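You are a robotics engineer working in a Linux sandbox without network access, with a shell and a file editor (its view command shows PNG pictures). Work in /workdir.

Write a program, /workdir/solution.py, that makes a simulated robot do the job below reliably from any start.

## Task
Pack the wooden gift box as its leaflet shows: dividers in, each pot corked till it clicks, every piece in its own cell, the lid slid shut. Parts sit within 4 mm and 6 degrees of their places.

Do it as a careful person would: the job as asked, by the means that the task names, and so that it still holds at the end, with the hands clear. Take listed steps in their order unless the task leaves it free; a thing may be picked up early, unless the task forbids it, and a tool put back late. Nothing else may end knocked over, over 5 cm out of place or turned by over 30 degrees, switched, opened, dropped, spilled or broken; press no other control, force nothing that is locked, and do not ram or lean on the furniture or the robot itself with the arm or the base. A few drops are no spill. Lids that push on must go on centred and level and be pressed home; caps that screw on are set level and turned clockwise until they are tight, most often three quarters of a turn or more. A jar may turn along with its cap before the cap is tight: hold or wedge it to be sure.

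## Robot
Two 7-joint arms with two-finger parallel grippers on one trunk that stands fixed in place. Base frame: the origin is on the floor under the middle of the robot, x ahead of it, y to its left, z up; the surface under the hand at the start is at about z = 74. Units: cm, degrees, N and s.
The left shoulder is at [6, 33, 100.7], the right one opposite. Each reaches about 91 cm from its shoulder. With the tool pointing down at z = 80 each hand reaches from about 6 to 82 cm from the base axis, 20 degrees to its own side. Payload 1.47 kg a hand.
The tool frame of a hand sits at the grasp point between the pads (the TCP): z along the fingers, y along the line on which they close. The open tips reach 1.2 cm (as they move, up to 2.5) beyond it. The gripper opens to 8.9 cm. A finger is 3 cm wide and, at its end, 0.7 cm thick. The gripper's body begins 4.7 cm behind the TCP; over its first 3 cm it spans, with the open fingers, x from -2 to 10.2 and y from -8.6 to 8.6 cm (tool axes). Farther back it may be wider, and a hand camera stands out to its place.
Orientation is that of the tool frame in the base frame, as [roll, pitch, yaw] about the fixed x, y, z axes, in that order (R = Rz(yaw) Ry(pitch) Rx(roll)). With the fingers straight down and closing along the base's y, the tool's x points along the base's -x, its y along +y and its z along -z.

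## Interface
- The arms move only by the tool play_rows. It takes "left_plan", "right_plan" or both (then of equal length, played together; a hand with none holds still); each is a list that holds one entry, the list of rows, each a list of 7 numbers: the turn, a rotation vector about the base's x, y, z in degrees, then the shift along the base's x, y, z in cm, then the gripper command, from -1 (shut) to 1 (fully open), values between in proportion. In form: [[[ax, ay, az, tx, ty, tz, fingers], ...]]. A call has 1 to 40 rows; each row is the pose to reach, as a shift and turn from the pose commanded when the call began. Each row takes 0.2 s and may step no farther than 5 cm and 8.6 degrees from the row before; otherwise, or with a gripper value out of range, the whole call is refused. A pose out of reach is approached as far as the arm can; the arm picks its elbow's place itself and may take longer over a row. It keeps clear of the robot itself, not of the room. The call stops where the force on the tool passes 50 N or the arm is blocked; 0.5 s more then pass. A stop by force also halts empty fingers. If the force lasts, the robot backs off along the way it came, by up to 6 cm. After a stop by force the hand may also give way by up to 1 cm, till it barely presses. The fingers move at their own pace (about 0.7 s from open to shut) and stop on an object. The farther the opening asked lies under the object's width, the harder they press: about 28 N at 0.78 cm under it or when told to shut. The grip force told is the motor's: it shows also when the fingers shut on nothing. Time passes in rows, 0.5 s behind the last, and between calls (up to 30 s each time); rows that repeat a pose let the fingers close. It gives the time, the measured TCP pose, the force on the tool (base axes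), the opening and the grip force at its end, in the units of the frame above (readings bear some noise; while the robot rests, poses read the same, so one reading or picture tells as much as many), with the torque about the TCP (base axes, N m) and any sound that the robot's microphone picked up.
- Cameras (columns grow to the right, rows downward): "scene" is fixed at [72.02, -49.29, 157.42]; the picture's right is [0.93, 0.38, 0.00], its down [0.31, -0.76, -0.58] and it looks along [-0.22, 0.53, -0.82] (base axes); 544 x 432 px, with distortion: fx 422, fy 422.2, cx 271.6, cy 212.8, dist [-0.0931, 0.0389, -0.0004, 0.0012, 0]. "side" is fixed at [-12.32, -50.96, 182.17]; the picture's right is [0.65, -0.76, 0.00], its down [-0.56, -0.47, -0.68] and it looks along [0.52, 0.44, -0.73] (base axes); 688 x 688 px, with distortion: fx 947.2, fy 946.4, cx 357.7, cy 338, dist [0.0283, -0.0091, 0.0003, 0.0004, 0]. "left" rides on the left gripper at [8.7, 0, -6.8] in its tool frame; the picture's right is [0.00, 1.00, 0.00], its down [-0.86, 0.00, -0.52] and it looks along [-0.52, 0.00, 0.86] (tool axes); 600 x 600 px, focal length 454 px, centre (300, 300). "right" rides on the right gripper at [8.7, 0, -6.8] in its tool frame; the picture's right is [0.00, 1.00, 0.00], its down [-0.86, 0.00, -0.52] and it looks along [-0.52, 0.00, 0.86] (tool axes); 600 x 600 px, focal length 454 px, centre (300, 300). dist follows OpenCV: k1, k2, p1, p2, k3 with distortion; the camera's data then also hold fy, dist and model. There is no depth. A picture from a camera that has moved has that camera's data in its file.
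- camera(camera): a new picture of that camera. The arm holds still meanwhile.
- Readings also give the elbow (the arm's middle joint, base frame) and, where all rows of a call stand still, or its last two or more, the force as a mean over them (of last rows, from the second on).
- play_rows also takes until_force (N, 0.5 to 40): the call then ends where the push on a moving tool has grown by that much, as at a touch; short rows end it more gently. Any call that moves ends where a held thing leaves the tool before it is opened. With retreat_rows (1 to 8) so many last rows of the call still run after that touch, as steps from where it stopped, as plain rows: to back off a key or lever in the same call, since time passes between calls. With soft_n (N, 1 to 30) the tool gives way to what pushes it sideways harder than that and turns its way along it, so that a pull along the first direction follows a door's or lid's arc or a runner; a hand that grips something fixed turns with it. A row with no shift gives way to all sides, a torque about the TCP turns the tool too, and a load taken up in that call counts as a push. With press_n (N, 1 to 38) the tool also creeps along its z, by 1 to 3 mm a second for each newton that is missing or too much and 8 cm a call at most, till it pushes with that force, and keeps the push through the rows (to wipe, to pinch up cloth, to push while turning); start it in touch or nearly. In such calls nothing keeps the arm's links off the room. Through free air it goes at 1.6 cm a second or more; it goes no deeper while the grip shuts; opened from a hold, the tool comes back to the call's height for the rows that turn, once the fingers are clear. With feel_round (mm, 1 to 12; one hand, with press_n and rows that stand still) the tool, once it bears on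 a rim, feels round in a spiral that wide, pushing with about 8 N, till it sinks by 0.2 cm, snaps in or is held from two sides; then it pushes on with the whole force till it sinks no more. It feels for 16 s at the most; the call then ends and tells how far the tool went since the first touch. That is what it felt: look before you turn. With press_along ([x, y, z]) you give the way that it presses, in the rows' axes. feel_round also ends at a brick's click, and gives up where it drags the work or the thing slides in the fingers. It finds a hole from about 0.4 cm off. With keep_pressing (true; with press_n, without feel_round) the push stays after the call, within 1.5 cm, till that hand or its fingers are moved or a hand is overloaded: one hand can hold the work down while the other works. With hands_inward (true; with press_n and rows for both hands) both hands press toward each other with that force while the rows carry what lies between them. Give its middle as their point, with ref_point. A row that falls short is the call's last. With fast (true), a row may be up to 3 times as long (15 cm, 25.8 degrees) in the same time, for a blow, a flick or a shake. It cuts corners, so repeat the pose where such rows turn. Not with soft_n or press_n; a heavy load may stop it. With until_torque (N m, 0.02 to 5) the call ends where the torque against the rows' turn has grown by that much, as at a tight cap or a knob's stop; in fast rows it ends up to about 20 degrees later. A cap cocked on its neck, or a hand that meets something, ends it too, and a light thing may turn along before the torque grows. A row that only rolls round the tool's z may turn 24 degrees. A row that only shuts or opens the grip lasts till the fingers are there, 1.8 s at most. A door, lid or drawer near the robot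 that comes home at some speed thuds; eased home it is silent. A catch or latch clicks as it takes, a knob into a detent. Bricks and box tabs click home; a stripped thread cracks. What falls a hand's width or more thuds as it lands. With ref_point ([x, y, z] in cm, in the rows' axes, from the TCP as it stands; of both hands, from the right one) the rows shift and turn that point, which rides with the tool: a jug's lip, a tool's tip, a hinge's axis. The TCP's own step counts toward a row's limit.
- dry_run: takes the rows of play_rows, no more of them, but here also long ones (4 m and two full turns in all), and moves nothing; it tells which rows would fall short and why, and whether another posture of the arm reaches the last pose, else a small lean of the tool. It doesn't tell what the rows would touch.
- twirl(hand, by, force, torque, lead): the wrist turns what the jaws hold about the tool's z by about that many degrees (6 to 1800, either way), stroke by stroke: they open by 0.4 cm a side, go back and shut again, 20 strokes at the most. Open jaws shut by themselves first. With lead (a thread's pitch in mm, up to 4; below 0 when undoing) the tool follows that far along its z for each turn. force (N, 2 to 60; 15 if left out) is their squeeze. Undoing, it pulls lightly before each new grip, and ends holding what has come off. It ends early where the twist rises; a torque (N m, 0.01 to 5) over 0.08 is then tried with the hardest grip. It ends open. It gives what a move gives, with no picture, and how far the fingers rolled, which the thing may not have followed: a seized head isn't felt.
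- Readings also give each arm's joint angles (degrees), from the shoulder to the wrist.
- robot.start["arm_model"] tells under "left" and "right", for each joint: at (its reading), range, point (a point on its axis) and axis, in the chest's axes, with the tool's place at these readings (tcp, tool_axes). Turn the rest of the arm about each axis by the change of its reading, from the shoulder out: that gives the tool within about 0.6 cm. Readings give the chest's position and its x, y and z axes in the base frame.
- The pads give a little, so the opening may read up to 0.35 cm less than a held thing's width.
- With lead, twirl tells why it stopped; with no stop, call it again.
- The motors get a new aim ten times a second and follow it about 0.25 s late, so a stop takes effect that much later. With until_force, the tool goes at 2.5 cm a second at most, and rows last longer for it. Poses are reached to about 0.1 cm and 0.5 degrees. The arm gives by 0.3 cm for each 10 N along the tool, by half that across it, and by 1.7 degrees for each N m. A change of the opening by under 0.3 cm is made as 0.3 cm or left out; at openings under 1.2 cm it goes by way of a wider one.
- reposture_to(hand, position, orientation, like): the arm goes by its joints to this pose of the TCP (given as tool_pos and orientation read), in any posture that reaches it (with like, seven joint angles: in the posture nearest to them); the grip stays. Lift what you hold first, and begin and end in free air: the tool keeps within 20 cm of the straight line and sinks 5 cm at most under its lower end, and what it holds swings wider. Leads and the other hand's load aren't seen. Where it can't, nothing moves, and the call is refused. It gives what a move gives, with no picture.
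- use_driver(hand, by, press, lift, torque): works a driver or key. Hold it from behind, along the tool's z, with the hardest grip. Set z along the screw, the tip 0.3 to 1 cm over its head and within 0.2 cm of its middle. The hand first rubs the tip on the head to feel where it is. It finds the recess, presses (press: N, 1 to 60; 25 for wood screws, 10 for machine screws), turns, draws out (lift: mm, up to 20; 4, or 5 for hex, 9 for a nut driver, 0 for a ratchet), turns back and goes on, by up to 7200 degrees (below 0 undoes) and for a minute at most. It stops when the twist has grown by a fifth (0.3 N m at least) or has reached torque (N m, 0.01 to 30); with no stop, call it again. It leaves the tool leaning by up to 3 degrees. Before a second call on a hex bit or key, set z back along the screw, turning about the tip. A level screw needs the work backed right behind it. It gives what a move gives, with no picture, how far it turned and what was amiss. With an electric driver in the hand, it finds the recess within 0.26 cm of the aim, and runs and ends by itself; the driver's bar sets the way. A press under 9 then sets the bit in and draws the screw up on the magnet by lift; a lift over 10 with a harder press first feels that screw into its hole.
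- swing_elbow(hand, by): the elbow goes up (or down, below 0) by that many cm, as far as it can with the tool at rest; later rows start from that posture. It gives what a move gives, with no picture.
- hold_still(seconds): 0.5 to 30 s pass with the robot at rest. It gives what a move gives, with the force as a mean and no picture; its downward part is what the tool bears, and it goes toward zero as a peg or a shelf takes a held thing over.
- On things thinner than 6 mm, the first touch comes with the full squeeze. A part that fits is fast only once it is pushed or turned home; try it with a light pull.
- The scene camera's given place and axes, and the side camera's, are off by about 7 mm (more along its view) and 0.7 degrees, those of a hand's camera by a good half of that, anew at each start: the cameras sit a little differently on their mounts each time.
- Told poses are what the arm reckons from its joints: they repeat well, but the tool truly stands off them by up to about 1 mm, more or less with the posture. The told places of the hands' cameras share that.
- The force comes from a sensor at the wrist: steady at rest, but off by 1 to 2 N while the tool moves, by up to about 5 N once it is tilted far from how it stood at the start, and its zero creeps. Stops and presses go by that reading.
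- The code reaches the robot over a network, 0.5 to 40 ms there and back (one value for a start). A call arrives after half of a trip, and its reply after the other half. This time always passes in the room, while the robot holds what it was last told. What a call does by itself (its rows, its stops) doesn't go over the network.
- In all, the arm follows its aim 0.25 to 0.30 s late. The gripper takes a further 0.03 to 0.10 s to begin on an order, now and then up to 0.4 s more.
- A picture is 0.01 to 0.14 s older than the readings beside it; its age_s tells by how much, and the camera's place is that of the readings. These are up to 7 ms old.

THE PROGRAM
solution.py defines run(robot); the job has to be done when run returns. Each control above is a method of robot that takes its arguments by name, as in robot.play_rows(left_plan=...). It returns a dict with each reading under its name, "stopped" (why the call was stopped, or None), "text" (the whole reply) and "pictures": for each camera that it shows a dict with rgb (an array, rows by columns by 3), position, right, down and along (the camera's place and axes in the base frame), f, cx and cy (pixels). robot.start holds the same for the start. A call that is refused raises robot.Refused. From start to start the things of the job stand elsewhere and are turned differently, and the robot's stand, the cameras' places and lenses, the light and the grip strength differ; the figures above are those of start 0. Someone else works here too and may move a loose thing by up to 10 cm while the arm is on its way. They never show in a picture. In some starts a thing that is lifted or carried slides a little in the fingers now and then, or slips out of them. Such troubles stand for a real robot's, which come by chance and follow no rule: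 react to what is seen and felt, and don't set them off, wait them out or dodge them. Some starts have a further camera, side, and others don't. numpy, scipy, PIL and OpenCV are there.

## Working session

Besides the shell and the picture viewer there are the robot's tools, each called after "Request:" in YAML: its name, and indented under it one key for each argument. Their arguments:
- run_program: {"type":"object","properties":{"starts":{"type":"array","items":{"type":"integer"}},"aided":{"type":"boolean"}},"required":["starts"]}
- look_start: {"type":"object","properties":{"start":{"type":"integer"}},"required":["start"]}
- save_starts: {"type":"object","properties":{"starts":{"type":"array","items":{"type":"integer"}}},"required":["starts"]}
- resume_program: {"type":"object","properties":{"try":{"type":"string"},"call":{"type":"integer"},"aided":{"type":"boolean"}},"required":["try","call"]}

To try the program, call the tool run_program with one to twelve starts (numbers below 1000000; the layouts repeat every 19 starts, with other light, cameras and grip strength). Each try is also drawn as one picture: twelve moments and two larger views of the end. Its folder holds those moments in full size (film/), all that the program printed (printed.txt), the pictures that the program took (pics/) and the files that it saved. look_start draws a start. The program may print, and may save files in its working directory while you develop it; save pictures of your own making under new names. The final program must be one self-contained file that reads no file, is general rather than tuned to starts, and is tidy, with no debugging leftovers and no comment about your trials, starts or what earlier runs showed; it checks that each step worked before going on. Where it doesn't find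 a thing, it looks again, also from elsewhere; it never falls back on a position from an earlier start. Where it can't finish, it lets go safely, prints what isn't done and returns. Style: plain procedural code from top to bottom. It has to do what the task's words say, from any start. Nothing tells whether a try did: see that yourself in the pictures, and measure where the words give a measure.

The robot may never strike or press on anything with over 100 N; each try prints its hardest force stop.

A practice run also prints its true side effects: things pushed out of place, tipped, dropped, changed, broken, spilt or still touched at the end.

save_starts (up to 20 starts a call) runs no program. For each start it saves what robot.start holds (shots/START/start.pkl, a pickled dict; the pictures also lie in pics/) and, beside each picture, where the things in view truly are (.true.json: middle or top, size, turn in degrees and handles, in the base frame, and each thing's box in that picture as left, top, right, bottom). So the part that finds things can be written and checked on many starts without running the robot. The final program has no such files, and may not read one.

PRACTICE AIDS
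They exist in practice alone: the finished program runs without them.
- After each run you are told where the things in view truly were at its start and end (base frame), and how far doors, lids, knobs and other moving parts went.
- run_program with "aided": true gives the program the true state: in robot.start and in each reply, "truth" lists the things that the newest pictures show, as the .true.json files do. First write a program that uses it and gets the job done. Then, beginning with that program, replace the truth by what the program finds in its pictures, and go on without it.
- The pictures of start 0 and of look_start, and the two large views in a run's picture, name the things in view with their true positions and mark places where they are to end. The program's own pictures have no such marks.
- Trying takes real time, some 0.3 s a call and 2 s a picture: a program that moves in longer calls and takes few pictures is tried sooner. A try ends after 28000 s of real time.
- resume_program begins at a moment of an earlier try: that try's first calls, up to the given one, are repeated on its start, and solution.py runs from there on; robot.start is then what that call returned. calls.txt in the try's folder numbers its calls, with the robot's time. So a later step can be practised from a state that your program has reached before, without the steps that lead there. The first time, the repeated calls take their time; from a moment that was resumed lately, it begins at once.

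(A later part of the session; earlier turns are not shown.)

Request:
run_program:
  starts: [0]
  aided: true

```text
start 0: the program ran to its end; ended at 720 s after 541 calls; force stops 0; side effects: none; picture: runs/009_start0/film.png
truly, at the start (base frame, cm): gift box middle [65.6, 8.0, 77.7], turned -81.0 degrees; long divider middle [61.5, 34.1, 76.1], turned 0.0 degrees; short divider middle [61.5, 30.5, 76.1], turned 0.0 degrees; short divider middle [61.5, 26.9, 76.1], turned 0.0 degrees; red pot middle [41.0, 29.0, 76.2], turned -111.0 degrees; green pot middle [40.1, 39.1, 76.2], turned 76.0 degrees; purple pot middle [48.8, 5.8, 76.2], turned -20.0 degrees; yellow pot middle [71.2, 23.2, 76.2], turned -39.0 degrees; brass burner middle [47.3, 19.6, 76.8], turned 104.0 degrees; match holder middle [49.2, -9.2, 76.8], turned -80.0 degrees; sliding lid middle [64.7, -15.7, 75.0], turned -63.0 degrees; cork middle [36.3, 10.9, 75.0], turned 9.0 degrees; cork middle [52.6, -3.3, 75.0], turned -170.0 degrees; cork middle [47.7, -15.2, 75.0], turned 53.0 degrees; cork middle [37.2, -3.3, 75.0], turned 59.0 degrees; mould half middle [42.3, -35.0, 76.3], turned -90.0 degrees
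truly, at the end (base frame, cm): gift box middle [64.4, 8.6, 77.7], turned -105.0 degrees; long divider middle [64.4, 8.6, 76.3], turned 75.0 degrees; short divider middle [65.0, 11.2, 76.3], turned -15.0 degrees; short divider middle [63.7, 6.0, 76.3], turned -15.0 degrees; red pot middle [68.1, 12.9, 76.8], turned -43.0 degrees; green pot middle [65.6, 2.7, 76.8], turned 93.0 degrees; purple pot middle [60.5, 4.3, 76.8], turned 55.0 degrees; yellow pot middle [63.0, 14.3, 76.8], turned 27.0 degrees; brass burner middle [62.0, 9.3, 77.4], turned 179.0 degrees; match holder middle [67.0, 7.9, 77.4], turned 25.0 degrees; sliding lid middle [64.3, 8.4, 81.6], turned -105.0 degrees; cork middle [65.6, 2.7, 79.4], turned -24.0 degrees; cork middle [63.0, 14.3, 79.4], turned -5.0 degrees; cork middle [60.5, 4.4, 79.4], turned 157.0 degrees; cork middle [68.1, 12.9, 79.4], turned 46.0 degrees; filling plate middle [42.0, -57.0, 74.5], turned -90.0 degrees
truly, parts that move: mailer right front ear turns from 90 (shut) to 0 (open) degrees: -0 at the start, -0 to -0 on the way, -0 at the end
Trying again: the yellow pot is not where it was.
The box is packed and shut.
```

View /workdir/runs/009_start0/film.png

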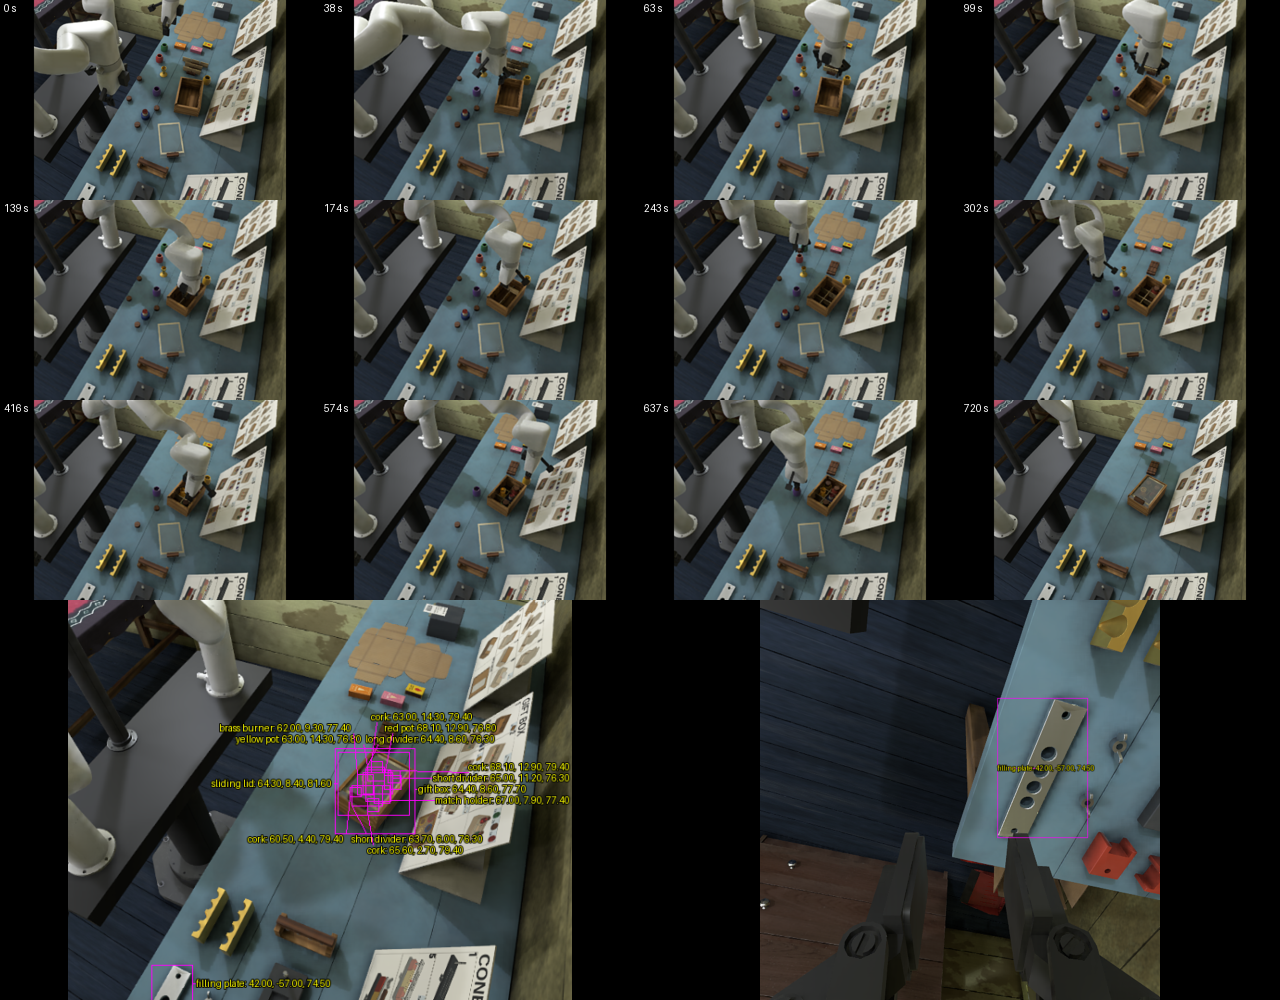

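```bash
cd /workdir
L=runs/009_start0/log.txt; wc -l $L; tail -1 $L; grep -v -e ' \. [0-9]' -e ' pic ' -e travel -e hover_over -e check_place -e let_go $L | cut -c1-170 | head -75
```

```text
846 runs/009_start0/log.txt
 720.0 END cpu 15.763533678
  33.3 find box (64.8 8.4 99) 0.71 (64.8 8.3 -81) 0.69
  47.2 calibrate . [64.79 8.39 74.00 y-260.7 t0.0] -> ([-0.19 0.39 -0.07 y-0.3 t0.5] [65.45 8.42 74.00 y-260.5 t0.0] 0.58)
  47.2 calibrate . [64.79 8.39 74.00 y-80.7 t0.0] -> ([-0.13 0.37 -0.10 y-0.2 t0.5] [65.53 8.09 74.00 y-80.6 t0.0] 0.91)
  64.1 calibrate . [64.79 8.39 74.00 y-260.7 t0.0] -> ([0.12 -0.34 -0.55 y-0.1 t0.3] [65.44 8.44 74.00 y-260.7 t0.0] 0.59)
  64.1 calibrate . [64.79 8.39 74.00 y-80.7 t0.0] -> ([-0.13 -0.18 -0.59 y-0.0 t0.6] [65.50 8.08 74.00 y-80.6 t0.0] 0.88)
  64.1 survey .
  64.1   find box (65.5 8.1 -81) 0.90 (65.5 8.1 99) 0.71
  64.1   find lid (64.7 -15.7 -63) 0.93 (64.7 -15.7 -63) 0.91
  64.1   find burner (47.2 19.7 0) 0.62 (71.2 23.3 0) 0.36
  64.1   find match holder (49.1 -9.2 0) 0.79
  64.1   find red pot (40.9 29.0 0) 0.64 (60.1 46.1 0) 0.22
  64.1   find green pot (40.1 39.1 0) 0.51
  64.1   find yellow pot (71.1 23.3 0) 0.65 (47.1 19.7 0) 0.52
  64.1   find purple pot (48.8 5.9 0) 0.70
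  64.1   find rack (61.4 30.6 -0) 0.61 (82.2 -0.8 163) 0.24
  64.1   find cork (37.2 -3.3 0) 0.87 (52.6 -3.2 0) 0.85 (36.2 11.0 0) 0.84 (47.7 -15.2 0) 0.83 (69.0 -21.5 0) 0.39 (66.9 -22.6 0) 0.36
  64.1   note_things . -> []
  64.1   take left box [0.00 -5.60 7.43 y-180.0 t0.0] 0.90
  76.5       fit ['box'] ([65.50 8.04 74.00 y-80.6 t0.0] 0.91) moved [-0.02 -0.02 -0.05  0.  ] err [-0.1   0.04  0.04] 0.4
  82.2     feel left [59.97 7.13 81.43 y-260.6 t0.0] -> -0.01
  83.3   set_down left [64.00 8.00 74.00 y-105.0 t0.0]
  89.8     feel left [58.59 9.45 81.18 y75.0 t0.0] 8 0.20 -> 0.31
  92.9 check_box left
 101.9   fit ['box'] ([63.97 8.05 74.00 y-104.8 t0.0] 0.91) moved [ 0.16 -0.03  0.05  0.  ] err [-0.03  0.05  0.04] 0.2
 101.9 fit_divider long divider
 101.9   take left long divider [0.00 -0.00 3.69 y-180.0 t0.0] 0.30
 112.1     fit ['long'] ([61.42 34.10 74.40 y-0.0 t0.0] 0.80) moved [ 0.09 -0.01 -0.07  0.  ] err [-0.08 -0.    0.  ] -0.0
 117.8     feel left [61.42 34.10 78.09 y-180.0 t0.0] -> -0.01
 125.6     HELD long divider [ 0.03  0.03 -0.02] tilt 0 yaw -0.1
 125.6     fit ['box'] ([63.97 8.06 74.00 y-104.9 t0.0] 0.90) moved [-0.03 -0.    0.01  0.  ] err [-0.03  0.06  0.04] 0.1
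 130.0   feel left [63.97 8.09 81.78 y-82.9 t0.0] 4 -> -0.05
 138.0   feel left [63.98 8.09 77.93 y-104.9 t0.0] 10 0.25 -> 0.32
 140.7 fit_divider first short divider
 140.7   take left first short divider [-2.40 -0.00 3.69 y-180.0 t0.0] 0.30
 150.5     fit ['short'] ([61.43 30.50 74.40 y0.0 t0.0] 0.76) moved [ 0.13  0.01 -0.06  0.  ] err [-0.07  0.    0.  ] 0.0
 156.2     feel left [59.03 30.50 78.09 y-180.0 t0.0] -> -0.00
 165.1     HELD short divider [ 0.04 -0.02  0.01] tilt 0 yaw -0.4
 165.1     fit ['box'] ([64.03 8.07 74.00 y-104.8 t0.0] 0.89) moved [0.1  0.06 0.01 0.  ] err [-0.07  0.07  0.04] 0.2
 171.0   feel left [62.34 10.33 82.53 y-172.8 t0.0] 4 -> 0.04
 179.6   feel left [62.40 11.24 77.98 y-194.8 t0.0] 10 0.25 -> 0.32
 182.3 fit_divider second short divider
 182.3   take left second short divider [-2.40 -0.00 3.69 y-180.0 t0.0] 0.30
 193.2     fit ['short'] ([61.42 26.89 74.40 y0.0 t0.0] 0.79) moved [ 0.13  0.01 -0.07  0.  ] err [-0.08 -0.01  0.  ] 0.0
 198.9     feel left [59.02 26.89 78.09 y-180.0 t0.0] -> 0.02
 207.9     HELD short divider [ 0.04  0.01 -0.04] tilt 0 yaw -0.4
 207.9     fit ['box'] ([64.06 8.09 74.00 y-104.8 t0.0] 0.88) moved [-0.04  0.03  0.02  0.  ] err [-0.04  0.09  0.04] 0.2
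 213.8   feel left [60.99 5.23 82.49 y-172.8 t0.0] 4 -> 0.05
 222.4   feel left [61.05 6.14 77.94 y-194.8 t0.0] 10 0.25 -> 0.36
 225.2 fit_piece red pot
 225.2   cork red pot
 225.2     take left cork 1 [0.00 -0.00 3.13 y-180.0 t0.0] 2.74
 232.1         fit ['cork'] ([37.21 -3.29 74.00 y0.0 t0.0] 0.80) moved [ 0.    0.03 -0.02  0.  ] err [0.01 0.01 0.04] -59.0
 237.2       feel left [37.21 -3.29 77.13 y-180.0 t0.0] -> 0.00
 237.2       fit ['cork'] ([37.20 -3.28 74.00 y0.0 t0.0] 0.72) moved [ 0.   -0.01  0.01  0.  ] err [0.   0.02 0.04] -59.0
 246.1       HELD cork [-0.06 -0.07  0.02] tilt 1 yaw 58.5
 246.1       fit ['red pot'] ([40.92 29.04 74.00 y0.0 t0.0] 0.78) moved [0.   0.04 0.02 0.  ] err [-0.08  0.04  0.  ] 111.0
 249.7     feel left [40.93 28.99 80.43 y-260.0 t0.2] 7 0.20 -> 0.54
 252.2     press_cork left red pot [0.00 0.00 6.70 y-260.0 t0.0]
 253.4       fit ['red corked'] ([40.92 29.19 74.00 y0.0 t0.0] 0.73) moved [ 0.   -0.    0.15  0.  ] err [-0.08  0.09  0.72] 111.0
 258.9       feel left [40.92 29.19 81.82 y-260.0 t0.0] 5 0.15 -> 0.48
 265.1   take left red pot [0.00 -0.00 6.98 y-260.0 t0.0] 2.74
 268.2       fit ['red corked'] ([41.01 29.07 74.00 y0.0 t0.0] 0.65) moved [ 0.    0.1  -0.13  0.  ] err [-0.09 -0.03  0.72] 111.0
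 273.1     feel left [41.01 29.07 80.98 y-260.0 t0.0] -> 0.05
 273.1     fit ['red corked'] ([41.05 29.05 74.00 y0.0 t0.0] 0.57) moved [ 0.    0.03 -0.02  0.  ] err [-0.05 -0.05  0.72] 111.0
 279.9     HELD red pot [-0.03 -0.04  0.71] tilt 0 yaw -110.7
 279.9     fit ['box'] ([64.08 8.08 74.00 y-104.9 t0.0] 0.88) moved [-0.04  0.02 -0.01  0.  ] err [-0.12  0.08  0.04] 0.1
 286.1   feel left [67.95 12.44 83.20 y-194.9 t0.1] 5 0.50 -> -0.03
 288.3   feel left [67.95 12.44 81.45 y-194.9 t0.1] 4 0.20 -> 0.80
 290.6 fit_piece green pot
 290.6   cork green pot
 290.6     take left cork 3 [0.00 -0.00 3.13 y-180.0 t0.0] 2.74
 296.1         fit ['cork'] ([36.29 10.93 74.00 y0.0 t0.0] 0.88) moved [ 0.    0.06 -0.02  0.  ] err [-0.01  0.03  0.04] -9.0
 301.1       feel left [36.29 10.93 77.13 y-180.0 t0.0] -> -0.02
 301.1       fit ['cork'] ([36.28 10.92 74.00 y0.0 t0.0] 0.73) moved [ 0.   -0.01 -0.01  0.  ] err [-0.02  0.02  0.04] -9.0
 309.4       HELD cork [ 0.02 -0.04 -0.02] tilt 1 yaw 9.0
```

```bash
cd /workdir && wc -l src/*.py && cat build.py && cat src/a_head.py src/b_shapes.py
```

```text
   66 src/a_head.py
   75 src/b_shapes.py
  277 src/c_see.py
  152 src/d_arm.py
  231 src/e_world.py
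  196 src/f_hand.py
  240 src/g_job.py
   67 src/x_dev.py
 1304 total
import glob, sys, re
s = ''.join(open(f).read() for f in sorted(glob.glob('/workdir/src/[a-w]_*.py')))
s = re.sub(r'\n{4,}', '\n\n\n', s).rstrip() + '\n'
if 'final' not in sys.argv:
    have = lambda names: [n for n in names.split() if f'def {n}(' in s]
    s += f"\nDEV_ENTER = {have('take set_down shift_thing fit_divider fit_piece fit_lid cork press_cork let_go give_up_load survey travel check_box hover_over stand_up recover')}\nDEV_LEAVE = {have('calibrate feel note_things check_place')}\n" + open('/workdir/src/x_dev.py').read()
    for f in sys.argv[1:]: s += open(f).read()
compile(s, 'solution.py', 'exec'); open('/workdir/solution.py', 'w').write(s); print(len(s.splitlines()), 'lines')
"""Pack the wooden gift box: dividers, corked pots, burner and match holder, then the lid.

Lengths are in cm, angles in degrees, poses are 4 x 4 matrices in the base frame.
"""
import itertools

import cv2
import numpy as np
from scipy import ndimage
from scipy.optimize import least_squares
from scipy.spatial.transform import Rotation

TABLE = 74.0
SIDE = {'left': 1, 'right': -1}
UP = np.array([0.0, 0.0, 1.0])


# ---------------------------------------------------------------- poses

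def frame(shift=(0, 0, 0), yaw=0.0, pitch=0.0, roll=0.0):
    pose = np.eye(4)
    pose[:3, :3] = Rotation.from_euler('xyz', [roll, pitch, yaw], degrees=True).as_matrix()
    pose[:3, 3] = shift
    return pose


def apply(pose, points):
    return np.asarray(points, float) @ pose[:3, :3].T + pose[:3, 3]


def inverse(pose):
    return np.linalg.inv(pose)


def shifted(pose, shift):
    return frame(shift) @ pose


def nudged(pose, step):
    """The pose turned about its origin by the rotation vector step[:3] and shifted by step[3:]."""
    moved = pose.copy()
    moved[:3, :3] = Rotation.from_rotvec(step[:3], degrees=True).as_matrix() @ pose[:3, :3]
    moved[:3, 3] += step[3:]
    return moved


def step_between(a, b):
    turn = Rotation.from_matrix(b[:3, :3] @ a[:3, :3].T).as_rotvec(degrees=True)
    return np.r_[turn, b[:3, 3] - a[:3, 3]]


def distance(a, b):
    return np.linalg.norm(a[:3, 3] - b[:3, 3])


def heading(vector):
    return np.degrees(np.arctan2(vector[1], vector[0]))


def wrap(angle):
    return (angle + 180) % 360 - 180


def lattice(*axes):
    return np.array(list(itertools.product(*axes)), float)


# ---------------------------------------------------------------- shapes
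# A shape has convex parts (points, colour), the lowest first, and further edges (start, end, open side).

# Hue, its half width and the least saturation, all taken against the colour of the table.
COLOURS = {'red': (-8, 15, 0.45), 'green': (-133, 20, 0.22), 'purple': (42, 24, 0.22), 'blue': (97, 28, 0.16),
           'yellow': (-65, 12, 0.6), 'cork': (-40, 16, 0.36), 'wood': (-52, 18, 0.42), 'cream': (-48, 25, 0.22)}
POTS = ('red', 'green', 'yellow', 'purple')
LENGTH = {'long': 15.5, 'short': 10.2}
DIVIDER_HEIGHT = 3.4
BOX_FLOOR, BOX_SILL, BOX_TOP = 0.6, 6.6, 7.48
HANDLE = 7.6


def block(xs, ys, zs):
    return lattice(xs, ys, zs)


def turned(*profile):
    """Rings round the z axis, one for each (radius, height)."""
    angle = np.radians(np.arange(0, 360, 7.5))
    return np.vstack([np.c_[r * np.cos(angle), r * np.sin(angle), np.full(48, z)] for r, z in profile])


def tip(width):
    """How far the finger tips reach beyond the TCP at this opening."""
    return np.sqrt(5.5 ** 2 - (width / 2 - 0.9) ** 2) - 3.054


def divider_part(kind, y=0.0, z=0.0):
    return block((-LENGTH[kind] / 2, LENGTH[kind] / 2), (y - 0.15, y + 0.15), (z, z + DIVIDER_HEIGHT)), 'wood'


def make_shapes():
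    pot = turned((2.15, 0), (2.21, 0.3), (2.21, 2.95), (1.64, 4.4))
    parts = {
        'cork': [(turned((1.0, 0), (1.15, 0.3), (1.15, 0.7)), 'cork'), (turned((1.37, 0.7), (1.37, 2.08)), 'cork')],
        'burner': [(turned((2.12, 0), (2.15, 0.3), (0.9, 1.1)), 'yellow'), (turned((0.55, 1.1), (0.55, 3)), 'yellow'),
                   (turned((0.55, 3), (1.35, 4), (1.33, 5.6)), 'yellow')],
        'match holder': [(turned((2.15, 0), (2.15, 2.2), (1.85, 2.7)), 'blue'),
                         (turned((1.31, 2.7), (1.31, 5.2), (1.15, 5.6)), 'matches')],
        'long': [divider_part('long')],
        'short': [divider_part('short')],
        'rack': [divider_part('short', -3.6, 0.4), divider_part('short', 0, 0.4), divider_part('long', 3.6, 0.4)],
        'stand': [(block((-2.6, 2.6), (-5.1, 5.1), (0, 1.3)), 'cork')],
        'box': [(np.vstack([block((-8.7, 8.7), (-6.04, 6.04), (0, BOX_SILL)),
                            block((-8.7, 6.5), (-6.04, 6.04), [BOX_TOP])]), 'wood')],
        'lid': [(block((-8.4, 6.74), (-5.2, 5.2), [0.33]), 'cream'),
                (block((6.8, 8.4), (-2.5, 2.5), (0.3, 2.1)), 'cork')],
    }
    for colour in POTS:
        parts[colour + ' pot'] = [(pot, colour)]
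        parts[colour + ' corked'] = [(pot, colour), (turned((1.37, 4.45), (1.37, 5.83)), 'cork')]
    shapes = {name: {'parts': parts[name], 'edges': []} for name in parts}
    for side in (1, -1):
        shapes['box']['edges'].append(((-7.8, side * 5.15, BOX_TOP), (7.3, side * 5.15, BOX_TOP), (0, -side, 0)))
        shapes['lid']['edges'].append(((-7.2, side * 4.57, 0.33), (5.6, side * 4.57, 0.33), (0, 0, 0)))
    shapes['box']['edges'] += [((-8.2, -4.8, BOX_TOP), (-8.2, 4.8, BOX_TOP), (0.1, 0, 0)),
                               ((7.8, -4.8, BOX_SILL), (7.8, 4.8, BOX_SILL), (-0.1, 0, 0))]
    shapes['lid']['edges'] += [((x, -4.3, 0.33), (x, 4.3, 0.33), (0, 0, 0)) for x in (-7.57, 5.91)]
    return shapes


SHAPES = make_shapes()
ROUND = set(SHAPES) - {'long', 'short', 'rack', 'stand', 'box', 'lid'}

# For each kind of shape: the height of the finger tips over its foot, and its width there.
GRIPS = {'cork': (0.7, 2.74), 'pot': (1.2, 4.4), 'corked': (4.55, 2.74), 'burner': (3.3, 2.75), 'holder': (3.3, 2.6),
         'long': (1.3, 0.3), 'short': (1.3, 0.3), 'lid': (0.5, 1.6), 'box': (5.0, 0.9)}
# Where each piece goes, in the box's axes (x points to the end where the lid enters), in the leaflet's order.
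DIVIDERS = {'long divider': (0, 0), 'first short divider': (-2.65, 90), 'second short divider': (2.65, 90)}
CELLS = {'red pot': (-5.2, 2.65), 'green pot': (5.2, 2.65), 'burner': (0, -2.65), 'match holder': (0, 2.65),
         'yellow pot': (-5.2, -2.65), 'purple pot': (5.2, -2.65)}
LID_SHUT, LID_OUT = 0.25, 16.65
```

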